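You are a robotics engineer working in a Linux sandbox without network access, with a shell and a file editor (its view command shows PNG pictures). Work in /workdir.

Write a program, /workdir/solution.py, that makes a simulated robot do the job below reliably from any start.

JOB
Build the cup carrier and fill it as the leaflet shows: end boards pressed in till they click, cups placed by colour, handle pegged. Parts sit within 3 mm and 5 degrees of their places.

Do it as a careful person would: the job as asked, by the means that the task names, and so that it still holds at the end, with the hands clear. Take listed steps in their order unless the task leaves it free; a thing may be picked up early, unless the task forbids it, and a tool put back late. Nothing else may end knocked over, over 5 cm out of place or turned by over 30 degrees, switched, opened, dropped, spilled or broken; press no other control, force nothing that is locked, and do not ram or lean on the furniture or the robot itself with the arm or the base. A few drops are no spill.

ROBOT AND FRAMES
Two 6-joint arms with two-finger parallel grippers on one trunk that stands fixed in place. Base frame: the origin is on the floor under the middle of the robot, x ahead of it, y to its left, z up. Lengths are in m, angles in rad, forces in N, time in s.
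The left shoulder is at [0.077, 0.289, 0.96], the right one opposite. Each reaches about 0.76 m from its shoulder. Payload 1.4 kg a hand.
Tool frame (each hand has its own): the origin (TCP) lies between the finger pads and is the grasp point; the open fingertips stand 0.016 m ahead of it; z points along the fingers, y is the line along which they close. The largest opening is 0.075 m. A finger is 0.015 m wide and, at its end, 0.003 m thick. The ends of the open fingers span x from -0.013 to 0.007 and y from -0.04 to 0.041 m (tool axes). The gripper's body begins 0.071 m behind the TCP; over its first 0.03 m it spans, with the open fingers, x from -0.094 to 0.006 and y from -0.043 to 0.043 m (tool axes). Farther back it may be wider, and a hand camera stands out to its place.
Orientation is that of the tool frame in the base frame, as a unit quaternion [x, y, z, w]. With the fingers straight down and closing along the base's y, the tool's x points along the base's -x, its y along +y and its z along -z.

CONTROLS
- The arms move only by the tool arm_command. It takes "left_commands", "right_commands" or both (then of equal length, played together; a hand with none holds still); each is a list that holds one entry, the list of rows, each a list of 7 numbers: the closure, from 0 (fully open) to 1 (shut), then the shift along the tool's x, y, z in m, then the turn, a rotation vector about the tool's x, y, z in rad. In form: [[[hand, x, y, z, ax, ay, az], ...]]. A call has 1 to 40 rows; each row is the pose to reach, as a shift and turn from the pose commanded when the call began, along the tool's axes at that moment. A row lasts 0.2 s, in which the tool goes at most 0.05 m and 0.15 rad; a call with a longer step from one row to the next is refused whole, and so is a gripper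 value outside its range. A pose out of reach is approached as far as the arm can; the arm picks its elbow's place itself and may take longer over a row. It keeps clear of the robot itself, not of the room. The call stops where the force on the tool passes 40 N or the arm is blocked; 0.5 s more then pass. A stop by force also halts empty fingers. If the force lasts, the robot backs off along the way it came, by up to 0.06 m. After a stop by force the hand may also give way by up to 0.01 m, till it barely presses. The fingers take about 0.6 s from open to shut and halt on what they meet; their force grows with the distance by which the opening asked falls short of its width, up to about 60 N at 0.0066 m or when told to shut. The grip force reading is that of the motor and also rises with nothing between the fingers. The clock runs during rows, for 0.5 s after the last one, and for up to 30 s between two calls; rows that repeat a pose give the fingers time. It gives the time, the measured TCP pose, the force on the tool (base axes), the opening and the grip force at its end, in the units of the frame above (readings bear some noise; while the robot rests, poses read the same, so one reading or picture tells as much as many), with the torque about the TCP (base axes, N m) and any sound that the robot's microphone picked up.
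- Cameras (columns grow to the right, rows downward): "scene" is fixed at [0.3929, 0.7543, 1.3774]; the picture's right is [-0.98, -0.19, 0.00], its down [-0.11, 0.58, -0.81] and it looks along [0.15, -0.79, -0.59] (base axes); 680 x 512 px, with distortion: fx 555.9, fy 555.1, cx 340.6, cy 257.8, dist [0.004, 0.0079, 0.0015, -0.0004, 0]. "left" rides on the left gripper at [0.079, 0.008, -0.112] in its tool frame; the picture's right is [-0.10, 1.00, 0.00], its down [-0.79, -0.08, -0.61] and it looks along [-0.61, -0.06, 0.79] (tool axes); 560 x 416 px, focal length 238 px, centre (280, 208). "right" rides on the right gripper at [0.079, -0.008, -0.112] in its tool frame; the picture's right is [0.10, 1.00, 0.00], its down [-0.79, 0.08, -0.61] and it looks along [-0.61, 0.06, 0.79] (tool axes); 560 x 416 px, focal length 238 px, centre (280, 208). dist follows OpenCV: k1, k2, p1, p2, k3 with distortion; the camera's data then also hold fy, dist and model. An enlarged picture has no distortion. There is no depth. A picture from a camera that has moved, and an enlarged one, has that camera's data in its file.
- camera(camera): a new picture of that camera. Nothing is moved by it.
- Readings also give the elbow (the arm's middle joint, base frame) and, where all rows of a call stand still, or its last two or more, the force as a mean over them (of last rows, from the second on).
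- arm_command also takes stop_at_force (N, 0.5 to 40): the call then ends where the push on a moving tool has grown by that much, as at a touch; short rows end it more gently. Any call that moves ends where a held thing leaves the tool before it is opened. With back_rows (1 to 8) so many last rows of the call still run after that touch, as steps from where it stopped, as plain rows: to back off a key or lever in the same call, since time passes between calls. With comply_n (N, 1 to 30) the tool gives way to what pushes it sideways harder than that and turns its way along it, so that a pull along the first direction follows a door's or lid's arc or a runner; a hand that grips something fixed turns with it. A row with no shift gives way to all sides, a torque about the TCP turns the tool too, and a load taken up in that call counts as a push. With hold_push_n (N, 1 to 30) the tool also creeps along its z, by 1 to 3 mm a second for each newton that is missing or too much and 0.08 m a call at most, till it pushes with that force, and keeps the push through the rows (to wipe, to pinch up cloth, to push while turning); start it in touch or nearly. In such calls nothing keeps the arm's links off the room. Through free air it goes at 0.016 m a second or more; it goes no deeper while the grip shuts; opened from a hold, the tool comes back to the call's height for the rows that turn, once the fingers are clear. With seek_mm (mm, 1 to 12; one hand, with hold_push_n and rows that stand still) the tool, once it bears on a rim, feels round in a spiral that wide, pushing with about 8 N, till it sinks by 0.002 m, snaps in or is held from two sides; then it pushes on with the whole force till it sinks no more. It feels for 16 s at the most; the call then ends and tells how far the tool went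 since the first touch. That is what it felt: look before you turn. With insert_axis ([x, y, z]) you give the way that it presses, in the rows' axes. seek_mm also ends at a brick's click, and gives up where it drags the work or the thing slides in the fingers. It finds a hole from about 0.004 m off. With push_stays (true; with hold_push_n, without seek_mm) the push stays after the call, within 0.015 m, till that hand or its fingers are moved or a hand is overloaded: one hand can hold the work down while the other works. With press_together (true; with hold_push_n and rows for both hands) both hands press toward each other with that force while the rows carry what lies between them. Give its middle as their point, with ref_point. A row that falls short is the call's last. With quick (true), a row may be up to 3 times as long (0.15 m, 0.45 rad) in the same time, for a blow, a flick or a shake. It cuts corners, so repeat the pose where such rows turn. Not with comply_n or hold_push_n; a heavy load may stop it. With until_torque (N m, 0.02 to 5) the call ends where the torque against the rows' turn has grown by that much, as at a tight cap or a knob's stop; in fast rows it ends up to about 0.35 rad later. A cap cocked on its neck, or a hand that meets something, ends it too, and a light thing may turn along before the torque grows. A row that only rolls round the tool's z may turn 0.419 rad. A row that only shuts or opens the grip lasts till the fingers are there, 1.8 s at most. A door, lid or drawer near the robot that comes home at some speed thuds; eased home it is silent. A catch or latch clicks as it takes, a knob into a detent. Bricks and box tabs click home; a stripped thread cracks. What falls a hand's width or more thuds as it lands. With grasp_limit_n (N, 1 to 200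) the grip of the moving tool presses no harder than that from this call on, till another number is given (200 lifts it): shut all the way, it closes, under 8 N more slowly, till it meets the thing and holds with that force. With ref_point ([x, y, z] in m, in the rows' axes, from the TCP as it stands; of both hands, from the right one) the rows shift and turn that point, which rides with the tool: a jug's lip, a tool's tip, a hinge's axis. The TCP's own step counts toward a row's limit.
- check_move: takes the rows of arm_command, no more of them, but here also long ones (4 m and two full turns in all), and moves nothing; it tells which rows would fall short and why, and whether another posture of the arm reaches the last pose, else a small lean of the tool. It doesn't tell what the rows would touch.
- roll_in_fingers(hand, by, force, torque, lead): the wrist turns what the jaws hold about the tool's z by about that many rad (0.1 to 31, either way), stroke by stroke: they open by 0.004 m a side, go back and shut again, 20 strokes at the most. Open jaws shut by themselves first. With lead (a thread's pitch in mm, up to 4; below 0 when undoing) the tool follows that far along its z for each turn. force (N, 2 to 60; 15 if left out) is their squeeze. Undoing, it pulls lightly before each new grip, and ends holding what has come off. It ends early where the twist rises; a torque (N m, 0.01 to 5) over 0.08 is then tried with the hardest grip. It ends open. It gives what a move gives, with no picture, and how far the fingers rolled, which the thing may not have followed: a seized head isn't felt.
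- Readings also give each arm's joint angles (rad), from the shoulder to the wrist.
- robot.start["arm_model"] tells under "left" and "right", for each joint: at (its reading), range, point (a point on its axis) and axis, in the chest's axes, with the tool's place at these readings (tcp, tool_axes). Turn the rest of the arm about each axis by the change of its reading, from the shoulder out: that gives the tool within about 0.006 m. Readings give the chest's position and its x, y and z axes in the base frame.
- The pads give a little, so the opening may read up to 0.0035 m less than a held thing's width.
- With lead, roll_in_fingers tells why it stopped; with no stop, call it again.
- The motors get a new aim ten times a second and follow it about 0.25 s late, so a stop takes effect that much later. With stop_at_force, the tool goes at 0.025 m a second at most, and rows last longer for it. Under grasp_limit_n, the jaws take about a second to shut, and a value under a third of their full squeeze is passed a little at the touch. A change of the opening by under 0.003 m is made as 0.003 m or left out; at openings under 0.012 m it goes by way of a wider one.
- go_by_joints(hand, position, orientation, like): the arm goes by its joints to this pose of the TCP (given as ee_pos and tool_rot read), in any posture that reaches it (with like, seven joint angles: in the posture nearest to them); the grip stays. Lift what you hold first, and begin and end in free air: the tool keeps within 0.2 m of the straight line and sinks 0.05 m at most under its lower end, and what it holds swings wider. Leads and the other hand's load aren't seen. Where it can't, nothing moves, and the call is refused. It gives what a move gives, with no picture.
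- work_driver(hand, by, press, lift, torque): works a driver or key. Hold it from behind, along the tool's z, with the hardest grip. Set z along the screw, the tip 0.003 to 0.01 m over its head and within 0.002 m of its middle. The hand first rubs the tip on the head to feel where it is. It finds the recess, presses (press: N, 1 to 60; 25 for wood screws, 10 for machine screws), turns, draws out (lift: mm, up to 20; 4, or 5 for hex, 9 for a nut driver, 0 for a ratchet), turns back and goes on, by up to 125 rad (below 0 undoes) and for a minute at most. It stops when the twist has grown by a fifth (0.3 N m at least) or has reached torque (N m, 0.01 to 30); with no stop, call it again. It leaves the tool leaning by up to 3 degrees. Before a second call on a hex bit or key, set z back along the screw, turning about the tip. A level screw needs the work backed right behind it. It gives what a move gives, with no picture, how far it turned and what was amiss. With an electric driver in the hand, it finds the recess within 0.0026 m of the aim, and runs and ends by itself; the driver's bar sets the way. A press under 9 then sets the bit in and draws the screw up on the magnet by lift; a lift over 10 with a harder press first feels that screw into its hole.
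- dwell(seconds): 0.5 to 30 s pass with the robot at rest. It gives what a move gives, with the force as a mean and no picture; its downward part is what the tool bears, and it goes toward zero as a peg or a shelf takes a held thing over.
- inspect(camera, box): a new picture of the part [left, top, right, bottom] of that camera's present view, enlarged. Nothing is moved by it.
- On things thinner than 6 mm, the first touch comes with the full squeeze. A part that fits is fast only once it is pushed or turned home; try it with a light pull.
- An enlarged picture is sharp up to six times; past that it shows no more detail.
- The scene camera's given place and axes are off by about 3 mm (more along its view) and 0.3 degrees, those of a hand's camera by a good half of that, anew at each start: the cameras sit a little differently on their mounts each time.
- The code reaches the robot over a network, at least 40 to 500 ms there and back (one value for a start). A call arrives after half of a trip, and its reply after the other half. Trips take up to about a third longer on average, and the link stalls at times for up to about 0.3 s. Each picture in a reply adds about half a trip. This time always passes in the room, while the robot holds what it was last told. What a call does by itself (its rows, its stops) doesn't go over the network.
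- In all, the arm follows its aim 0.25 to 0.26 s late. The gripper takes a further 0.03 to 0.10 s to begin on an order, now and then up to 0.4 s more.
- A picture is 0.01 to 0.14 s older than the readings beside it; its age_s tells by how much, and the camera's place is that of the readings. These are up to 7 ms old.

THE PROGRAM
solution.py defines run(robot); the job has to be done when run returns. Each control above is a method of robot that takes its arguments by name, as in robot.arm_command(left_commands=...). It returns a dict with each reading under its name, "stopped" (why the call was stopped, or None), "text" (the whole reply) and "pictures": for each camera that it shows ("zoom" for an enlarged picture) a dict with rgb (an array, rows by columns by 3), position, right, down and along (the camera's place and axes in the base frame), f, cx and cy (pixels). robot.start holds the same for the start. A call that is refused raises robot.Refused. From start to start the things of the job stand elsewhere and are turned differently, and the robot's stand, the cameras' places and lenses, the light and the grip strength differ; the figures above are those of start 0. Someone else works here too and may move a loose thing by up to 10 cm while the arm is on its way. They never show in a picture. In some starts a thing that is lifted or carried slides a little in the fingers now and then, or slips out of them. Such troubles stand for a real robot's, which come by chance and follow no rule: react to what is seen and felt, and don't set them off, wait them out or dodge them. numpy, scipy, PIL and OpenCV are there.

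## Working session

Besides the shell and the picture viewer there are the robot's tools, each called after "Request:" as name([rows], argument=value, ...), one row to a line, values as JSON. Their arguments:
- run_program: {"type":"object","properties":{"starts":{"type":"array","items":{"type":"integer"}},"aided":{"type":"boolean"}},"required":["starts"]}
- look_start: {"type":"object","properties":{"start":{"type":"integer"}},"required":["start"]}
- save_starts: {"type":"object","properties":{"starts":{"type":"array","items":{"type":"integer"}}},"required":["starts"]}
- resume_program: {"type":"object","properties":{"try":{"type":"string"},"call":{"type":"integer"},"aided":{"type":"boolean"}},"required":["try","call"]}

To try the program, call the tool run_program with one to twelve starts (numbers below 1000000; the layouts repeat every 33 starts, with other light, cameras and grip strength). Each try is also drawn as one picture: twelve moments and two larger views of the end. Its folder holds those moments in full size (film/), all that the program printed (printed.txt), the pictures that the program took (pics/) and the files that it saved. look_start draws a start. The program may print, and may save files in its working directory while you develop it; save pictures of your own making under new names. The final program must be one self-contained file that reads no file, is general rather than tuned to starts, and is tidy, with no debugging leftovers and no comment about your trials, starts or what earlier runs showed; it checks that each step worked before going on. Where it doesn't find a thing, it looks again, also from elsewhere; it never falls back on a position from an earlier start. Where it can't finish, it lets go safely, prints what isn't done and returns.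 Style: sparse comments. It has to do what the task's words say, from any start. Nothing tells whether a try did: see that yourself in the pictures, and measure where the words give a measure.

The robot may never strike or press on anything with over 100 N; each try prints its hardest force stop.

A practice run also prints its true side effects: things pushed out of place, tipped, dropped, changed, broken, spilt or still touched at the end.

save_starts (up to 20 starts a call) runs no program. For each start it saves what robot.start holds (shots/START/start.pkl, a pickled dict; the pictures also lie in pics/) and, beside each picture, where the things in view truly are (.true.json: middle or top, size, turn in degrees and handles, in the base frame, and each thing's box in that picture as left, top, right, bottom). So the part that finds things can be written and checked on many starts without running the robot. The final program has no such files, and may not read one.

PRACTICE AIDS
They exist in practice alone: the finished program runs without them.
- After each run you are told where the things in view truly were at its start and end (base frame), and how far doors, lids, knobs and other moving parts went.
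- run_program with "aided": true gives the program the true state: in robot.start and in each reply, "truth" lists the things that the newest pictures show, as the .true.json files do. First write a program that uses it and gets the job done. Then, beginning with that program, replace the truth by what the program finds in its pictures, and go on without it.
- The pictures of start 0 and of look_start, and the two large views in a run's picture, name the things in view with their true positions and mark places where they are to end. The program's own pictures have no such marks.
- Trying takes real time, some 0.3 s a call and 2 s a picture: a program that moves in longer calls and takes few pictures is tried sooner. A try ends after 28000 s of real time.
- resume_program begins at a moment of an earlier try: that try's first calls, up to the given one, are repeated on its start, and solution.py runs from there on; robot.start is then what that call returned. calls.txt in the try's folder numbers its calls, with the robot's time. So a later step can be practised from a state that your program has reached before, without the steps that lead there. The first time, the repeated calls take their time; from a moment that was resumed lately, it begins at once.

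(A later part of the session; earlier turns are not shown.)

```bash
cd /workdir/dev/src; cat d_kin.py e_find.py f_hand.py g_survey.py
```

```text
# ---------------------------------------------------------------- the arm's joints

Q_LOW = np.array([-2.583, -1.536, 0.035, -1.536, 0.035, -2.059])
Q_HIGH = np.array([3.019, 2.059, 3.054, 1.536, 3.107, 2.059])
UPPER_ARM, FOREARM, FOREARM_BEND = 0.264, math.hypot(0.245, 0.06), math.atan2(0.06, 0.245)
WRIST_LINK, WRIST = 0.074, np.array([-0.044, 0.0, -0.1663])


def links(side, q):
    """The frames of the six joints and the tool's pose; side is 1 for the left arm, -1 for the right."""
    steps = [(shift(0.06, 0.3 * side, 0.96), turn(z=-side * q[0])), (shift(x=0.02), turn(y=q[1])),
             (shift(z=UPPER_ARM), turn(y=q[2] - math.pi / 2)), (shift(0.245, 0, 0.06), turn(y=q[3] - math.pi / 2)),
             (shift(z=-WRIST_LINK), turn(x=side * (q[4] - math.pi / 2))), (np.eye(4), turn(z=side * q[5]))]
    frames = list(itertools.accumulate((a @ b for a, b in steps), np.matmul))
    return frames + [frames[-1] @ DOWN @ pose(-WRIST)]


def forward(side, q):
    return links(side, q)[-1]


def joint_rates(side, q):
    frames = links(side, q)
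    axes = np.array([sign * F[:3, k] for F, k, sign in zip(frames, (2, 1, 1, 1, 0, 2), (-side, 1, 1, 1, side, side))])
    arms = frames[-1][:3, 3] - np.array([F[:3, 3] for F in frames[:6]])
    return np.r_[np.cross(axes, arms).T, axes.T]


def backward(side, T, offsets=0.0):
    """Joint angles (elbow up) for one pose or a stack of poses, and how far they stay inside their limits."""
    R = T[..., :3, :3]
    x, y, z = np.moveaxis(T[..., :3, 3] + R @ WRIST - [0.06, 0.3 * side, 0.96], -1, 0)
    az = np.arctan2(y, x)
    c, s = np.cos(az)[..., None], np.sin(az)[..., None]
    M = R @ DOWN[:3, :3]
    radial, sideways, up = c * M[..., 0, :] + s * M[..., 1, :], c * M[..., 1, :] - s * M[..., 0, :], M[..., 2, :]
    pitch = np.arctan2(radial[..., 2], up[..., 2])
    r, h = np.hypot(x, y) - 0.02 + WRIST_LINK * np.sin(pitch), z + WRIST_LINK * np.cos(pitch)
    cos_elbow = (r * r + h * h - UPPER_ARM ** 2 - FOREARM ** 2) / (2 * UPPER_ARM * FOREARM)
    elbow = np.arccos(np.clip(cos_elbow, -1, 1))
    q2 = np.arctan2(r, h) - np.arctan2(FOREARM * np.sin(elbow), UPPER_ARM + FOREARM * np.cos(elbow))
    q3 = elbow + FOREARM_BEND
    q = np.stack([-side * az, q2, q3, pitch + math.pi - q2 - q3,
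                  math.pi / 2 - side * np.arcsin(np.clip(sideways[..., 2], -1, 1)),
                  side * np.arctan2(sideways[..., 0], sideways[..., 1])], -1) - offsets
    return q, np.minimum(np.minimum(q - Q_LOW, Q_HIGH - q).min(-1), 3 * (0.97 - cos_elbow))
# ---------------------------------------------------------------- finding things on the table

CELL = 2 * MM
ANYWHERE = np.array([[0.1, -0.76], [1.0, 0.76]])


def lattice(bounds):
    return np.stack(np.meshgrid(*(np.arange(lo, hi, CELL) for lo, hi in bounds.T), indexing='ij'), -1)


def overhead(views, hue, spots, z, known):
    """A map of the level z: 1 where the views show the hue, -1 where they show another, 0 where unseen."""
    total, weight = np.zeros((2,) + spots.shape[:2], np.float32)
    for view in views:
        T = inv(view.eye.world())
        P = (spots @ T[:3, :2].T + (T[:3, 2] * z + T[:3, 3])).astype(np.float32)
        uv = view.pixels(P).astype(np.float32)
        free = 1 - view.cover(known).astype(np.float32)
        score = (2 * hue_score(view.tone(0.7), hue) - 1) * free
        w = (P[..., 2] > 0.05) * (0.4 / norm(P, axis=-1)) ** 3
        total += w * cv2.remap(score.astype(np.float32), uv, None, cv2.INTER_LINEAR)
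        weight += w * cv2.remap(free, uv, None, cv2.INTER_LINEAR)
    return total / (weight + 0.02)


def table_bounds(views):
    spots = lattice(ANYWHERE)
    cloth = ndimage.binary_opening(overhead(views, 'cloth', spots, TABLE, []) > 0.3, np.ones((7, 7)))
    labels, count = ndimage.label(cloth)
    if not count:
        raise Failed('the table is not in sight')
    sizes = np.bincount(labels.ravel())[1:]
    return np.percentile(spots[np.isin(labels, 1 + np.flatnonzero(sizes > 0.3 * sizes.max()))], [0.2, 99.8], axis=0)


def footprint(root, nodes):
    quads = np.vstack([apply(inv(root.world()) @ n.world(), n.shape.quads) for n in nodes])[..., 1::-1] / CELL
    half = int(norm(quads, axis=-1).max()) + 7
    inner = np.zeros((2 * half + 1,) * 2, np.uint8)
    for quad in np.round((quads + half) * 16).astype(np.int32):
        cv2.fillConvexPoly(inner, quad, 1, shift=4)
    inner = ndimage.binary_fill_holes(inner)
    away = ndimage.distance_transform_edt(~inner)
    ring = (away > 1) & (away < 5.5)
    return (inner / inner.sum() - 0.7 * ring / ring.sum()).astype(np.float32), half


def likely_places(views, root, nodes, known, bounds, level, period):
    """Poses on the table at which the nodes' footprint stands out, best first."""
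    template, half = footprint(root, nodes)
    spots = lattice(bounds + [[-half * CELL], [half * CELL]])
    seen = overhead(views, nodes[0].shape.hue, spots, TABLE + level, known)
    best, yaws = np.full((2,) + seen.shape, -1, np.float32)
    for yaw in np.arange(0, period + 1e-6, min(2.5 / half, 0.26)):
        M = cv2.getRotationMatrix2D((half, half), yaw / DEG, 1)
        score = cv2.filter2D(seen, -1, cv2.warpAffine(template, M, template.shape))
        yaws[score > best] = yaw
        best = np.maximum(best, score)
    best[((spots < bounds[0]) | (spots > bounds[1])).any(-1)] = -1
    while best.max() > 0.35:
        k = np.unravel_index(best.argmax(), best.shape)
        yield flat(*spots[k], yaws[k])
        best[norm(spots - spots[k], axis=-1) < 0.014] = -1


def evidence(views, nodes, hiders, fit):
    """From 0 to 1: how well edges and hues bear the nodes out."""
    area, hue = np.sum([v.shows(n, hiders) for v in views for n in nodes], 0)
    share, count = fit.support(nodes)
    return share * min(1, 1.25 * hue / (area + 1e-6)) * count / (count + 2)


def search(views, root, nodes, known, bounds, level, period, play=spread(8, 0, 0, 5), count=5):
    """Puts `root` where the views show its nodes best, and tells the evidence for that."""
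    best = 0.0, root.T
    hiders = known + nodes
    for place in itertools.islice(likely_places(views, root, nodes, known, bounds, level, period), count):
        for yaw in (0, math.pi)[:1 + (period > math.pi)]:
            root.T = place @ turn(z=yaw)
            if any(n.shape is k.shape and norm(n.middle() - k.middle()) < 0.9 * min(n.shape.hi - n.shape.lo)
                   for n in nodes for k in known):
                continue
            chosen = sorted(views, key=lambda v: -v.shows(nodes[len(nodes) // 2], hiders)[0])[:4]
            fit = Fit(chosen, nodes, hiders, {root: play})
            best = max(best, (evidence(chosen, nodes, hiders, fit), root.T), key=lambda b: b[0])
    root.T = best[1]
    return best[0]
# ---------------------------------------------------------------- one arm with its hand and camera

OPEN = 0.075
LASH = np.array([2.1, 2.0, 0.8, 0.0, 0.9, 0.8]) * 1e-3
STIFFNESS = np.array([80.0, 80, 80, 20, 20, 20])
FRICTION = np.array([4.9, 3, 7, 5.3, 7.2, 6.6]) * 1e-3
FRICTION_PER_REACH = np.array([0, 25, 0, 0, 0, 0]) * 1e-3
CLOSE_ENOUGH = np.array([1.0, 1.2, 1.5, 2, 3, 3]) * 1e-3
SHAKE, SHAKE_PERIODS = np.array([2.2, 1.6, 2.2, 3, 3, 3]), np.array([4.3, 3.4, 5.2, 3.8, 4.7, 3.1])
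ERRORS = np.r_[[0.003] * 3, 0.007, 0.007, 0.003, 0.01, 0.015, 0.015, [0.04] * 3, [0.0014] * 3, [0.002] * 3]


class Hand:
    """Keeps the tool's true pose, from the readings and what the pictures showed to be amiss with them."""

    def __init__(self, robot, name, side):
        self.robot, self.name, self.side = robot, name, side
        self.tool = Node(name, play=spread(2.5, 2.5, 0.4, 0.4))
        self.eye = Node('camera', parent=self.tool)
        self.fingers = [Node('finger', shape, parent=self.tool) for shape in FINGERS]
        self.gripper = self.fingers + [Node('palm', shape, parent=self.tool) for shape in (PALM, BOOM)]
        self.limbs = [Node('limb', shape) for shape in LIMBS]
        self.body = self.gripper + self.limbs
        self.frame, self.offsets, self.slack = np.eye(4), np.zeros(6), np.eye(4)
        self.way, self.push = np.zeros(6), np.zeros(3)
        self.sag = np.zeros(6)
        self.closure, self.load, self.grasp, self.cloth = 0.0, None, None, None
        self.heard, self.adrift = '', False
        self.read(robot.start)
        self.goal, self.aim = self.q, self.tool.T
        picture = robot.start['pictures'][name]
        self.mount = self.eye.T = inv(self.tool.T) @ camera_pose(picture)
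        self.lens = View(picture, self.eye, self.gripper[:3], np.zeros(3))
        self.lens.rgb = None  #DBG

    def set_errors(self, errors):
        errors, shoulder = errors * ERRORS, shift(0.06, 0.3 * self.side, 0.96)
        self.frame, self.offsets = shoulder @ untwist(errors[:6]) @ inv(shoulder), errors[6:12]
        self.eye.T = self.mount @ untwist(errors[12:])

    def pose_at(self, q):
        return self.frame @ forward(self.side, q + self.offsets) @ self.slack

    def joints_for(self, T):
        return backward(self.side, inv(self.frame) @ T @ inv(self.slack), self.offsets)

    def limbs_at(self, q):
        return [self.frame @ F for F in links(self.side, q + self.offsets)[1:4]]

    def read(self, reply):
        """The joint readings are coarse, so the tool's pose is used to sharpen them."""
        q = np.delete(reply[self.name + '_joint angles'], 2)
        T = pose(reply[self.name + '_ee_pos'], Rotation.from_quat(reply[self.name + '_tool_rot']).as_matrix())
        F, weight = forward(self.side, q), np.array([6, 6, 6, 1, 1, 1])
        miss = np.r_[T[:3, 3] - F[:3, 3], twist(T @ inv(F))[3:]]
        J = joint_rates(self.side, q) * weight[:, None]
        self.q = q + np.linalg.solve(J.T @ J + np.eye(6), J.T @ (miss * weight)) - LASH * self.way
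        self.width = float(reply[self.name + '_grip_width'])
        self.force = np.array(reply[self.name + '_ft_force'])
        self.refresh()

    def refresh(self):
        self.tool.T = self.pose_at(self.q)
        for finger, side in zip(self.fingers, (-1, 1)):
            finger.T = shift(y=side * self.width / 2)
        for limb, T in zip(self.limbs, self.limbs_at(self.q)):
            limb.T = T

    def trust(self):
        """Takes the tool's pose, as a fit has left it, for the true one."""
        self.slack = self.slack @ inv(self.pose_at(self.q)) @ self.tool.T

    def hull(self, width):
        return np.vstack([FINGERS[0].dots - EY * width / 2, FINGERS[1].dots + EY * width / 2, PALM.dots, BOOM.dots])

    def ghost(self, q):
        """The arm and hand as they would stand at these joint angles."""
        return ([Node(n.name, n.shape, self.pose_at(q) @ n.T) for n in self.gripper]
                + [Node('limb', shape, T) for shape, T in zip(LIMBS, self.limbs_at(q))])

    def jump(self, T):
        """Goes by the robot's own path to a pose as it is read; for free air only."""
        q = backward(self.side, T)[0]
        self.way = np.where(abs(q - self.goal) > 0.03, np.sign(q - self.goal), self.way)
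        self.read(self.robot.go_by_joints(hand=self.name, position=T[:3, 3].tolist(), like=np.insert(q, 2, 0).tolist(),
                                          orientation=Rotation.from_matrix(T[:3, :3]).as_quat().tolist()))
        self.goal, self.aim, self.adrift = q, T, False

    def send(self, poses, **options):
        rows, last = [], self.aim
        for T in poses:
            step = twist(inv(last) @ T)
            n = int(max(norm(step[:3]) / 0.048, norm(step[3:]) / 0.14)) + 1
            rows += [between(last, T, (k + 1) / n) for k in range(n)]
            last = T
        for k in range(0, len(rows), 40):
            chunk = [[self.closure, *twist(inv(self.aim) @ T).tolist()] for T in rows[k:k + 40]]
            reply = self.robot.arm_command(**{self.name + '_commands': [chunk]}, **options)
            self.aim = rows[k:k + 40][-1]
            self.read(reply)
            self.heard += ' '.join(line for line in reply['text'].splitlines() if line.startswith('heard'))
            spy_reply(self, reply)  #DBG
            if reply['stopped'] or 'out of reach' in reply['text']:
                self.goal, self.aim, self.push = self.q, forward(self.side, self.q), np.zeros(3)
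                self.adrift = True
            if self.load and self.width < min(self.grasp.width / 2, self.grasp.width - 3.5 * MM):
                raise Upset(f'the {self.load.name} slipped out of the {self.name} hand', self.load)
            if reply['stopped'] or 'out of reach' in reply['text']:
                raise Stopped(f'the {self.name} arm was stopped: {reply["stopped"] or "out of reach"}')

    def friction(self, q):
        return FRICTION + FRICTION_PER_REACH * norm(joint_rates(self.side, q)[:3, 0])

    def command(self, q, push):
        q = q + self.sag + joint_rates(self.side, q)[:3].T @ push / STIFFNESS
        return forward(self.side, np.clip(q, Q_LOW + 0.004, Q_HIGH - 0.004))

    def shake(self, push, vigour=1.0, rows=12):
        """Jiggles all joints just past their friction while pushing lightly, so that a part slips into its seat."""
        t = np.arange(1, rows + 1)[:, None]
        waves = np.sin(2 * math.pi * t / SHAKE_PERIODS + 1e4 * self.q) * np.minimum(np.minimum(t, rows - t) / 2, 1)
        self.push, self.way = np.array(push, float), np.zeros(6)
        self.send([self.command(self.goal + w * vigour * SHAKE * self.friction(self.goal), self.push) for w in waves])

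    def drive(self, path, pace=1.0, push=(0, 0, 0), free=True):
        """Eases the joints along a path, leading them by what friction holds back and by what `push` (N) needs."""
        path = np.vstack([self.q if free else self.goal, path])
        path = np.vstack([path[0]] + [np.linspace(a, b, int(abs(b - a).max() / 0.05) + 2)[1:]
                                      for a, b in zip(path, path[1:])])
        poses = [forward(self.side, q) for q in path]
        steps = np.array([twist(inv(a) @ b) for a, b in zip(poses, poses[1:])])
        effort = np.r_[0, np.cumsum(np.maximum(norm(steps[:, :3], axis=1) / 0.035, norm(steps[:, 3:], axis=1) / 0.1)
                                    + 1e-9)] / pace
        u = np.linspace(0, 1, int(max(1.5 * effort[-1], norm(push - self.push) / 2.5)) + 3)[1:]
        u = u * u * (3 - 2 * u)
        rows = np.array([np.interp(u * effort[-1], effort, column) for column in path.T]).T
        aims, run = [], np.zeros(6)
        for q, change, s in zip(rows, np.diff(np.vstack([path[0], rows]), axis=0), u):
            self.way = np.clip(self.way + change / 2e-3, -1, 1)
            run = np.where(run * change >= 0, run, 0) + change
            drag = self.friction(q) * np.sign(run) * (abs(run) > CLOSE_ENOUGH)
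            aims.append(self.command(q + drag, self.push + s * (push - self.push)))
        self.goal, self.push = path[-1], np.array(push, float)
        before = self.q  #DBG
        self.send(aims)
        spy_move(self, before, drag, pace, free)  #DBG
        if free:
            self.sag = self.sag + [0.25, 0.45, 0.45, 0.45, 0.25, 0.25] * np.clip(self.goal - self.q, -0.012, 0.012) * (drag != 0)
            self.sag = np.clip(self.sag, -0.03, 0.03)

    def straight(self, T, start):
        start = self.pose_at(start)
        count = int(norm(T[:3, 3] - start[:3, 3]) / 0.01) + 1
        q = self.joints_for(np.array([between(start, T, (k + 1) / count) for k in range(count)]))[0]
        return np.clip(q, Q_LOW, Q_HIGH)

    def slide(self, T, pace=0.3, push=(0, 0, 0), free=True):
        self.drive(self.straight(T, self.q if free else self.goal), pace, push, free)

    def relax(self):
        self.goal = self.q
        self.drive(self.q, free=False)

    def press(self, push):
        self.drive(self.goal, push=push, free=False)

    def open(self, width):
        self.closure = float(np.clip(1 - width / OPEN, 0, 1))
        self.send([self.aim] * 2)

    def shut(self, force):
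        self.closure = 1.0
        self.send([self.aim] * 5, grasp_limit_n=force)

    def view(self, focus=None, hiders=()):
        """A picture, enlarged about the points `focus` as far as the camera has them in view."""
        size = self.lens.size
        uv = np.array([[0, 0], size]) if focus is None else np.clip(self.lens.project(focus), 0, size)
        part = max((np.ptp(uv, axis=0) + 24) / size)
        if part > 0.9:
            picture = self.robot.camera(camera=self.name)['pictures'][self.name]
        else:
            half = max(part, 0.25) * size / 2
            middle = np.clip((uv.min(0) + uv.max(0)) / 2, half, size - half)
            box = np.round(np.r_[middle - half, middle + half]).astype(int).tolist()
            picture = self.robot.inspect(camera=self.name, box=box)['pictures']['zoom']
        view = View(picture, self.eye, [*self.lens.body, *hiders], self.cloth)
        view.zoom, self.cloth = view.f / self.lens.f, view.cloth
        return view
# ---------------------------------------------------------------- the first look round

SURVEY = [(0.35, 0.10, 1.01, -10, 6, 0), (0.44, 0.12, 1.04, -15, 28, 0), (0.46, 0.30, 1.04, 0, 28, 0),
          (0.36, 0.34, 1.01, 5, 0, 0), (0.42, 0.24, 0.98, -90, 12, 0), (0.40, 0.12, 1.0, 60, 0, -20),
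          (0.33, 0.36, 1.0, -50, 35, 0)]
PARKED = (0.28, 0.48, 1.0, 0, 0, 0)


def stance(hand, numbers):
    return hanging(*np.multiply(numbers, [1, hand.side, 1, hand.side, 1, hand.side]))


def calibrate(hands, base, sightings):
    """Fits the arms' errors and the base's place to sightings (hand, joints, camera pose from the base, doubt)."""
    start = base.T
    weights = [np.linalg.cholesky(inv(0.3 * doubt + np.diag(spread(0.4, 0.4, 0.07, 0.07) ** 2))).T
               for *_, doubt in sightings]

    def misses(x):
        for hand, errors in zip(hands, x[3:].reshape(2, -1)):
            hand.set_errors(errors)
        base.T = start @ flat(*x[:3] * 0.03, 0)
        return np.r_[np.concatenate([keep * W @ twist(inv(base.T @ seen) @ hand.pose_at(q) @ hand.eye.T)
                                     for (hand, q, seen, _), W, keep in zip(sightings, weights, kept)]), x]

    kept, x = np.ones(len(sightings)), np.zeros(3 + 2 * len(ERRORS))
    while True:
        x = least_squares(misses, x, method='lm', ftol=1e-3).x
        errors = norm(misses(x)[:-len(x)].reshape(-1, 6), axis=1)
        spy('calibration', errors.round(1), round(x @ x))  #DBG
        if errors.max() < 6:
            return kept.sum(), x @ x
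        kept[errors.argmax()] = 0


def sighting(hand, q, view, base):
    fit = Fit([view], [base], [base], {view.eye: spread(15, 15, 2, 2)})
    if evidence([view], [base], [base], fit) > 0.65 and fit.support([base])[1] > 40:
        return [(hand, q, inv(base.T) @ view.eye.T, fit.covariance)]
    return []


def survey(hands, base):
    """Takes pictures all over the table, and learns from the base in them how each arm is off."""
    shots, sightings = [], []
    for hand in hands:
        hand.slack = np.eye(4)
        hand.jump(stance(hand, PARKED))
    for hand in hands:
        for numbers in SURVEY:
            hand.jump(stance(hand, numbers))
            shots.append((hand, hand.q, hand.view().freeze()))
        hand.jump(stance(hand, PARKED))
    for hand in hands:
        for _, q, view in (shot for shot in shots if shot[0] is hand):
            found = Node('base', BASE)
            if search([view], found, [found], [], ANYWHERE * [0.8, 0.45], 0.014, math.pi, spread(15, 15, 4, 5), 3) > 0.75:
                if not sightings:
                    base.T = flat(*found.T[:2, 3], yaw_of(found.T))
                found.T = found.T @ turn(z=0 if found.T[:, 0] @ base.T[:, 0] > 0 else math.pi)
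                sightings += sighting(hand, q, view, found)
            if sum(s[0] is hand for s in sightings) > 1:
                break
    for final in (False, False, True):
        if len({s[0] for s in sightings}) < 2:
            return None
        kept, strain = calibrate(hands, base, sightings)
        for hand, q, view in shots:
            view.eye.T = hand.pose_at(q) @ hand.eye.T
        if not final:
            sightings = [s for shot in shots for s in sighting(*shot, base)]
    for hand in hands:
        hand.refresh()
    fair = kept >= max(7, len(sightings) - 2) and strain < 90 and min(
        sum(s[0] is hand for s in sightings) for hand in hands) > 2
    return [view for *_, view in shots] if fair else None
```

```bash
cd /workdir/dev/src; cat h_stock.py i_space.py j_grasps.py
```

```text
# ---------------------------------------------------------------- what is on the table

SEEN = 0.45
LOOSE = spread(3, 0, 0, 2)
IN_RACK = np.array([2 * MM, 0.5 * MM, 0, 1.5 * DEG, 0, 0.4 * DEG])

# The ways in which a thing may rest: its pose over its foot, the level that shows best (mm), its period in yaw.
RESTS = {BASE: [(shift(), 14, 180)], BAR: [(shift(z=8 * MM), 12, 180)], STAND: [(shift(), 29, 180)],
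         PEG: [(shift(z=6.8 * MM) @ turn(y=math.pi / 2), 7, 360), (shift(z=30 * MM), 48, 0)],
         CROSS: [(shift(), 30, 180)], **{shape: [(shift(), 66, 0)] for shape in CUPS.values()}}


def loose(name, shape, T=None):
    return Node(name, shape, RESTS.get(shape, [[None]])[0][0], Node('foot', T=T, play=LOOSE))


def seated(T, parent, play):
    node = Node('seat', T=T, parent=parent, play=play)
    node.seat = T
    return node


def hunt(views, node, known, bounds):
    """Looks for a loose thing; tells the evidence for the place that it gives it."""
    found = []
    for node.T, level, period in RESTS[node.shape]:
        worth = search(views, node.parent, [node], known, bounds, level * MM, period * DEG, spread(8, 0, 0, 8))
        found.append((worth, node.T, node.parent.T))
    worth, node.T, node.parent.T = max(found, key=lambda f: f[0])
    return worth


def find_leaflet(views, leaflet, known, bounds):
    best = 0, None
    spots = lattice(bounds)
    white = overhead(views, 'white', spots, TABLE + 5 * MM, known)
    cloth = np.maximum(overhead(views, 'cloth', spots, TABLE, known), 0)
    for yaw in np.arange(-40, 41, 1.5):
        strip = np.zeros((231, 231), np.float32)
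        strip[116:126, 10:221] = 1 / 2110
        strip = cv2.warpAffine(strip, cv2.getRotationMatrix2D((115, 115), yaw, 1), strip.shape)
        score = cv2.filter2D(white, -1, strip) + cv2.filter2D(cloth, -1, strip[::-1, ::-1].copy())
        k = np.unravel_index(score.argmax(), score.shape)
        best = max(best, (score[k], flat(*spots[k], yaw * DEG)), key=lambda b: b[0])
    if best[0] > 0:
        leaflet.parent.T = best[1]
        Fit(views, [leaflet], known, {leaflet.parent: spread(10, 0, 0, 3)})
    return best[0]


class Stock:
    """The things of the job, as the survey's pictures show them."""

    def __init__(self, views, base):
        self.bounds, self.base = table_bounds(views), base
        self.rack = loose('rack', RACK)
        names = ['long slat'] * 3 + ['cross slat'] * 2 + ['end board'] * 2
        self.plates = [Node(name, shape, parent=seated(shift(0, (k - 3) * 36 * MM, 6 * MM), self.rack.parent, IN_RACK))
                       for k, (name, shape) in enumerate(zip(names, [LONG] * 3 + [CROSS] * 2 + [END] * 2))]
        self.cups = [loose(hue + ' cup', CUPS[hue]) for hue in ('green', 'blue', 'white') for _ in range(2)]
        self.bar, self.stand = loose('handle bar', BAR), loose('peg block', STAND)
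        self.leaflet, self.pegs = loose('leaflet', LEAFLET), [loose('peg', PEG) for _ in range(2)]
        self.things = [base]
        self.enter(search(views, self.rack.parent, self.plates, self.things, self.bounds, 0.04, 2 * math.pi),
                   self.rack, *self.plates)
        self.enter(find_leaflet(views, self.leaflet, self.things, self.bounds), self.leaflet)
        for node in [*self.cups, self.bar, self.stand, *self.pegs]:
            self.enter(hunt(views, node, self.things, self.bounds), node)

    def enter(self, worth, *nodes):
        spy(nodes[0].name, round(worth, 2), nodes[0].middle())  #DBG
        if worth > SEEN:
            self.things += nodes
# ---------------------------------------------------------------- where a hand can go

FAR_OFF = 0.03
TIGHT = 3.5 * MM


class Space:
    """How far a hand, with what it carries, stays from the things, the table and the rest of the robot."""

    def __init__(self, hand, things, other=None):
        self.hand = hand
        self.things = tree_of(*(n.dots() for n in things))
        self.other = other and tree_of(*(n.dots() for n in other.body))
        self.trunk = tree_of(TRUNK.dots)

    def gap(self, q, hull, floor=TABLE):
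        X = apply(self.hand.pose_at(q), hull)
        arm = np.vstack([X[::3]] + [apply(T, s.dots) for s, T in zip(LIMBS, self.hand.limbs_at(q))])
        gaps = [FAR_OFF, X[:, 2].min() - floor, nearest(self.things, X), nearest(self.things, arm[len(X) // 3:]),
                nearest(self.trunk, X[::3], 0.015)]
        return min(gaps + [nearest(self.other, arm, 0.05)] if self.other else gaps)

    def passes(self, path, hull, least):
        legs = [np.linspace(a, b, int(abs(b - a) @ [30, 30, 25, 18, 15, 8]) + 2) for a, b in zip(path, path[1:])]
        return all(self.gap(q, hull) >= least for q in sorted(np.vstack([path[0], *legs]), key=lambda q: q[1] * 977 % 1))


def tree_of(*clouds):
    return cKDTree(np.vstack(clouds), balanced_tree=False, compact_nodes=False)


def nearest(tree, X, margin=0.0):
    bound = FAR_OFF + margin
    for points in (X[::13], X):
        bound = min(bound, tree.query(points, distance_upper_bound=bound)[0].min())
    return bound - margin


def raised(hand, q, height):
    """Joint angles that take the tool straight up, or as nearly so as the wrist allows."""
    T = shift(z=height) @ hand.pose_at(q)
    outward = np.cross(unit((T[:3, 3] - hand.limbs_at(q)[0][:3, 3]) * [1, 1, 0]), EZ)
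    tilts = [pose(T[:3, 3], pose(r=outward * a)[:3, :3] @ T[:3, :3]) for a in np.arange(0, 0.9, 0.03)]
    joints, margin = hand.joints_for(np.array(tilts))
    return joints[np.argmax(margin > 0.03)] if margin.max() > 0.03 else q


def route(space, start, goal, hull):
    """Joint-space stations of a clear way, or None."""
    hand, random = space.hand, np.random.default_rng(0)
    ends = min(space.gap(start, hull), space.gap(goal, hull))
    for least in (0.025, 0.015, 0.008):
        if space.passes([start, goal], hull, max(least, min(0.01, ends)) if ends > least else 0.012):
            return [goal]
        ups, downs = ([raised(hand, q, h) for h in (0, 0.04, 0.08, 0.13, 0.19)] for q in (start, goal))
        ups, downs = ([(k, q) for k, q in enumerate(column) if space.gap(q, hull) >= least
                       and space.passes(column[:k + 1], hull, min(0.6 * ends, least))] for column in (ups, downs))
        pairs = sorted(itertools.product(ups, downs), key=lambda p: p[0][0] + p[1][0])
        for (i, up), (k, down) in pairs:
            if space.passes([up, down], hull, least):
                return [up][:i] + [down][:k] + [goal]
        for (i, up), (k, down) in pairs[::-1][:3] * 12:
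            via = np.clip((up + down) / 2 + random.normal([0, -0.3, 0, 0.1, 0, 0], 0.25), Q_LOW + 0.1, Q_HIGH - 0.1)
            if space.passes([up, via, down], hull, least):
                return [up][:i] + [via] + [down][:k] + [goal]
    return None
# ---------------------------------------------------------------- how each part is taken and put in

class Grasp:
    def __init__(self, T, width, cost, fitting=True):
        self.T, self.width, self.cost, self.fitting = T, width * MM, cost, fitting


class Kind:
    """A part's grasps, spare opening (taking, leaving), grip force, symmetry and the stroke that puts it in.

    `mouths` are the distances from home at which it meets an opening, `push` is the force that seats it,
    `play` how loosely it then sits and `leeway` how far off (mm) any of its corners may end."""

    def __init__(self, grasps, spare, squeeze, turns, mouths, push, play, leeway, way=-EZ):
        self.grasps, self.spare, self.squeeze = grasps, np.array(spare) * MM, squeeze
        self.turns = np.array([turn(z=2 * math.pi * k / turns) for k in range(turns)])
        self.mouths, self.push, self.way = np.array(mouths) * MM, push, way
        self.play, self.leeway = np.r_[np.array(play[:3]) * MM, np.array(play[3:]) * DEG], leeway * MM


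def by_the_tips(x, low, lean, heading=0):
    """A grasp whose lower fingertip corner is at the height `low`, with the tips' middle at x along its heading."""
    T = hanging(0, 0, 0, 0, lean)
    tips = apply(T, [[6.5 * MM, 0, 16 * MM], [-5 * MM, 0, 16 * MM]])
    return turn(z=heading * DEG) @ shift(x * MM - tips[:, 0].mean(), 0, low * MM - tips[:, 2].min()) @ T


HOVER = 0.045
CUP = Kind([Grasp(by_the_tips(-3 + lean / 5, 56, lean), 48.6, abs(lean - 12) / 20) for lean in (-12, 0, 12, 23, 34, 44)]
           + [Grasp(by_the_tips(-3 + lean / 5, 50, lean), 48.6, lean / 20, False) for lean in (53, 62)],
           (18, 6), 25, 24, [42], 2, (2.5, 2.5, 0.5, 0.3, 0.3, 0), 2.2)
KINDS = {
    LONG: Kind([Grasp(by_the_tips(x, 28, lean), 6, abs(x) / 30 + abs(lean - 5) / 25)
                for x in (-62, 0, 58) for lean in (-15, 0, 10, 20, 32, 42)],
               (18, 14), 60, 2, [8], 5, (0.8, 0.5, 0.7, 3, 0.4, 0.3), 2.8),
    CROSS: Kind([Grasp(by_the_tips(x - 6 + lean / 3, 28, lean), 8, 1 + abs(lean - 5) / 25)
                 for x in (-31, 31) for lean in (-15, -5, 5, 18, 30, 42)]
                + [Grasp(by_the_tips(x, 32, lean), 8, 2) for x, lean in ((30, -15), (35, -7), (39, 0), (-33, 52))]
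                + [Grasp(by_the_tips(x, 22, lean), 8, 2, False) for x, lean in ((55, -10), (58, 0), (64, 15), (-55, 45))],
                (10, 10), 200, 2, [42, 21], 8, (0.8, 0.6, 0.8, 1.5, 0.5, 0.5), 2.5),
    END: Kind([Grasp(by_the_tips(-4 + lean / 3, low, lean), 8, abs(lean - 5) / 20 + 0.3 * (low < 90))
               for low in (72, 96) for lean in (-15, -7, 0, 8, 16, 26)]
              + [Grasp(by_the_tips(-3 + lean / 4, 103, lean, 90), 37, 1.5 + abs(lean - 15) / 20)
                 for lean in (-10, 0, 10, 20, 30, 40)],
              (13, 13), 200, 2, [42, 21, 8], 32, (0.5, 0.5, 0.7, 0.6, 0.3, 0.3), 3),
    BAR: Kind([Grasp(by_the_tips(-109 + lean / 30, -5.5, lean), 14, abs(lean - 35) / 15) for lean in (35, 42)]
              + [Grasp(by_the_tips(108, -5.5, lean, 180), 14, abs(lean) / 15) for lean in (-20, -10, 0, 10)]
              + [Grasp(by_the_tips(x, -5.5, lean), 14, abs(x) / 50 + lean / 30, False)
                 for x in (-100, -50, 0) for lean in (0, 15, 30, 42)],
              (22, 12), 200, 2, [219, 33], 0, (4, 0.6, 0.7, 1.5, 0.3, 0.3), 1.8, EX),
    PEG: Kind([Grasp(hanging(0, 0, 19 * MM, 0, lean) @ shift(x=0.5 * MM, z=-11.5 * MM), 13.6, abs(lean) / 60)
               for lean in (-120, -105, -90, -72, -58, -48, -20, 0, 20, 40, 48, 58, 68, 78, 90, 105, 120)]
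              + [Grasp(hanging(0, 0, z * MM, 0, lean) @ turn(z=roll * DEG) @ shift(z=-11.5 * MM), width, 2, False)
                 for z, lean, roll, width in ((6, 90, 0, 13.6), (6, -90, 0, 13.6), (6, 120, 0, 13.6),
                                              (0.5, 90, 90, 49), (0.5, 90, -90, 49))],
              (13, 8), 40, 24, [24], 5, (0.5, 0.5, 3, 1, 1, 0), 2.2),
    **{shape: CUP for shape in CUPS.values()}}

# The leaflet: where the parts go on the base, and the pegs on the bar.
PLACES = {
    LONG: [shift(0, y * MM, 6 * MM) for y in (-PITCH, 0, PITCH)],
    CROSS: [flat(x * MM, 0, math.pi / 2, 14 * MM) for x in (-31, 31)],
    END: [flat(x * MM, 0, math.pi / 2, 6 * MM) for x in (-93, 93)],
    **{CUPS[hue]: [shift(x * MM, 31 * MM, 14 * MM), shift(-x * MM, -31 * MM, 14 * MM)]
       for hue, x in (('blue', -PITCH), ('green', PITCH), ('white', 0))},
    BAR: [shift(z=(6 + HOLE_Z) * MM)],
    PEG: [shift(x * MM, 0, 8 * MM) for x in (-PEG_X, PEG_X)]}


class Option:
    """One way to be at a part: its pose as the grasp takes it, and the joint angles along the stroke that leads there."""

    def __init__(self, part, joints, cost):
        self.part, self.joints, self.cost, self.gap = part, joints, cost, None


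def alike(shape, poses):
    """All the poses that a part can't be told apart in; a lying peg is also taken a little from the side."""
    turns = KINDS[shape].turns
    if shape is PEG and poses[0][2, 2] < 0.7:
        level = [T @ turn(z=math.atan2(T[2, 1], T[2, 0])) for T in poses]
        return np.array([T @ turn(z=(half + roll) * DEG) for T in level for half in (0, 180) for roll in (0, -12, 12)])
    return np.array([T @ R for T in poses for R in turns])


def strokes(shape, poses, grasp, fitting):
    """The tool's poses on its way to each of the part's poses, from home backward."""
    kind = KINDS[shape]
    length = kind.mouths[0] + 0.02 if fitting else HOVER
    backs = -length * poses[:, :3, :3] @ kind.way if fitting else np.tile(length * EZ, (len(poses), 1))
    tools = np.repeat((poses @ grasp.T)[:, None], int(length / 0.04) + 2, 1)
    tools[..., :3, 3] += np.linspace(0, 1, tools.shape[1])[:, None] * backs[:, None]
    return tools


def awkwardness(hand, tools):
    joints, margin = hand.joints_for(tools)
    margin, wrist = margin.min(-1), abs(joints[..., 4:] - [math.pi / 2, 0]).max(-2)
    return joints, np.where(margin > 0.06, 10 * np.maximum(0.3 - margin, 0) + wrist @ [0.8, 0.3], np.inf)


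def tightness(gap):
    return np.inf if gap < TIGHT else 0.025 / gap - 0.025 / FAR_OFF


def lowness(height):
    return np.inf if height < -MM else 0.6 * max(0, 2 - height / MM)


def reach(spaces, shape, poses, fitting=False, only=None):
    """For each (hand, grasp) that can get at a part in one of these poses, the best way of doing so."""
    kind, poses, found = KINDS[shape], alike(shape, poses), {}
    for space, grasp in itertools.product(spaces, kind.grasps):
        if fitting > grasp.fitting or (only is not None and (space.hand, grasp) not in only):
            continue
        hull = space.hand.hull(grasp.width + kind.spare[int(fitting)])
        choices = [Option(*o) for o in zip(poses, *awkwardness(space.hand, strokes(shape, poses, grasp, fitting)))]
        while (best := min(choices, key=lambda o: o.cost)).cost < np.inf and best.gap is None:
            best.gap = space.gap(best.joints[0], hull, TABLE - 0.02)
            if best.gap > TIGHT:
                best.gap = min([best.gap] + [space.gap(q, hull, TABLE - 0.02) for q in best.joints[1:]])
            best.cost += tightness(best.gap) + lowness(apply(best.part @ grasp.T, hull)[:, 2].min() - TABLE)
        if best.cost < np.inf:
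            found[space.hand, grasp] = best
    return found


def pair(picks, puts):
    """The best (cost, hand, grasp, pick, put) with one grasp for both."""
    plans = [(pick.cost + grasp.cost + puts[hand, grasp].cost, hand, grasp, pick, puts[hand, grasp])
             for (hand, grasp), pick in picks.items() if (hand, grasp) in puts]
    return min(plans, key=lambda p: p[0], default=(np.inf, None, None, None, None))


def outlook(places, shape, T, partners, around=None):
    """For each of many places on the table, the least cost of getting at a part that is at T in its frame.

    `partners` gives the (hand, grasp) in question and what each costs elsewhere; `around` holds what is in the way."""
    kind, fitting, best, fixed = KINDS[shape], around is not None, np.full(len(places), np.inf), {}
    for (hand, grasp), extra in partners.items():
        tools = strokes(shape, alike(shape, [T]), grasp, fitting)
        if grasp not in fixed:
            hulls = [apply(tool, hand.hull(grasp.width + kind.spare[int(fitting)])) for tool in tools[:, 0]]
            fixed[grasp] = np.array([tightness(nearest(around, X)) if fitting else lowness(X[:, 2].min())
                                     for X in hulls])
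        clear = fixed[grasp] < np.inf
        if clear.any():
            ends = places[:, None, None] @ tools[clear][:, [0, -1]]
            wrist = ends[..., :2, 3] + ends[..., :2, :3] @ WRIST
            cramped = ((wrist[..., 0] < 0.17) & (abs(wrist[..., 1]) < 0.29)).any(-1)
            costs = np.where(cramped, np.inf, awkwardness(hand, ends)[1]) + fixed[grasp][clear]
            best = np.minimum(best, costs.min(1) + grasp.cost + extra)
    return best


class Floor:
    """How much room the things and the table's edges leave at each spot of the table."""

    def __init__(self, things, bounds):
        self.bounds = bounds
        self.tree = tree_of(np.unique(np.round(np.vstack([n.dots() for n in things])[:, :2] / CELL), axis=0) * CELL)

    def room(self, places, outline):
        X = np.einsum('pij,kj->pki', places[:, :2, :3], outline) + places[:, None, :2, 3]
        edges = np.minimum(X - self.bounds[0], self.bounds[1] - X).min((1, 2)) + 0.008
        return np.minimum(self.tree.query(X, distance_upper_bound=0.08)[0].min(1), edges)

    def places(self, bounds, gap, yaws, outline, least):
        spots = itertools.product(*(np.arange(lo, hi, gap) for lo, hi in np.transpose(bounds)), yaws)
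        places = np.array([flat(*spot) for spot in spots])
        return places[self.room(places, outline) > least]


def sparse(X, gap):
    return X[np.unique(np.round(X[:, :2] / gap), axis=0, return_index=True)[1]]
```

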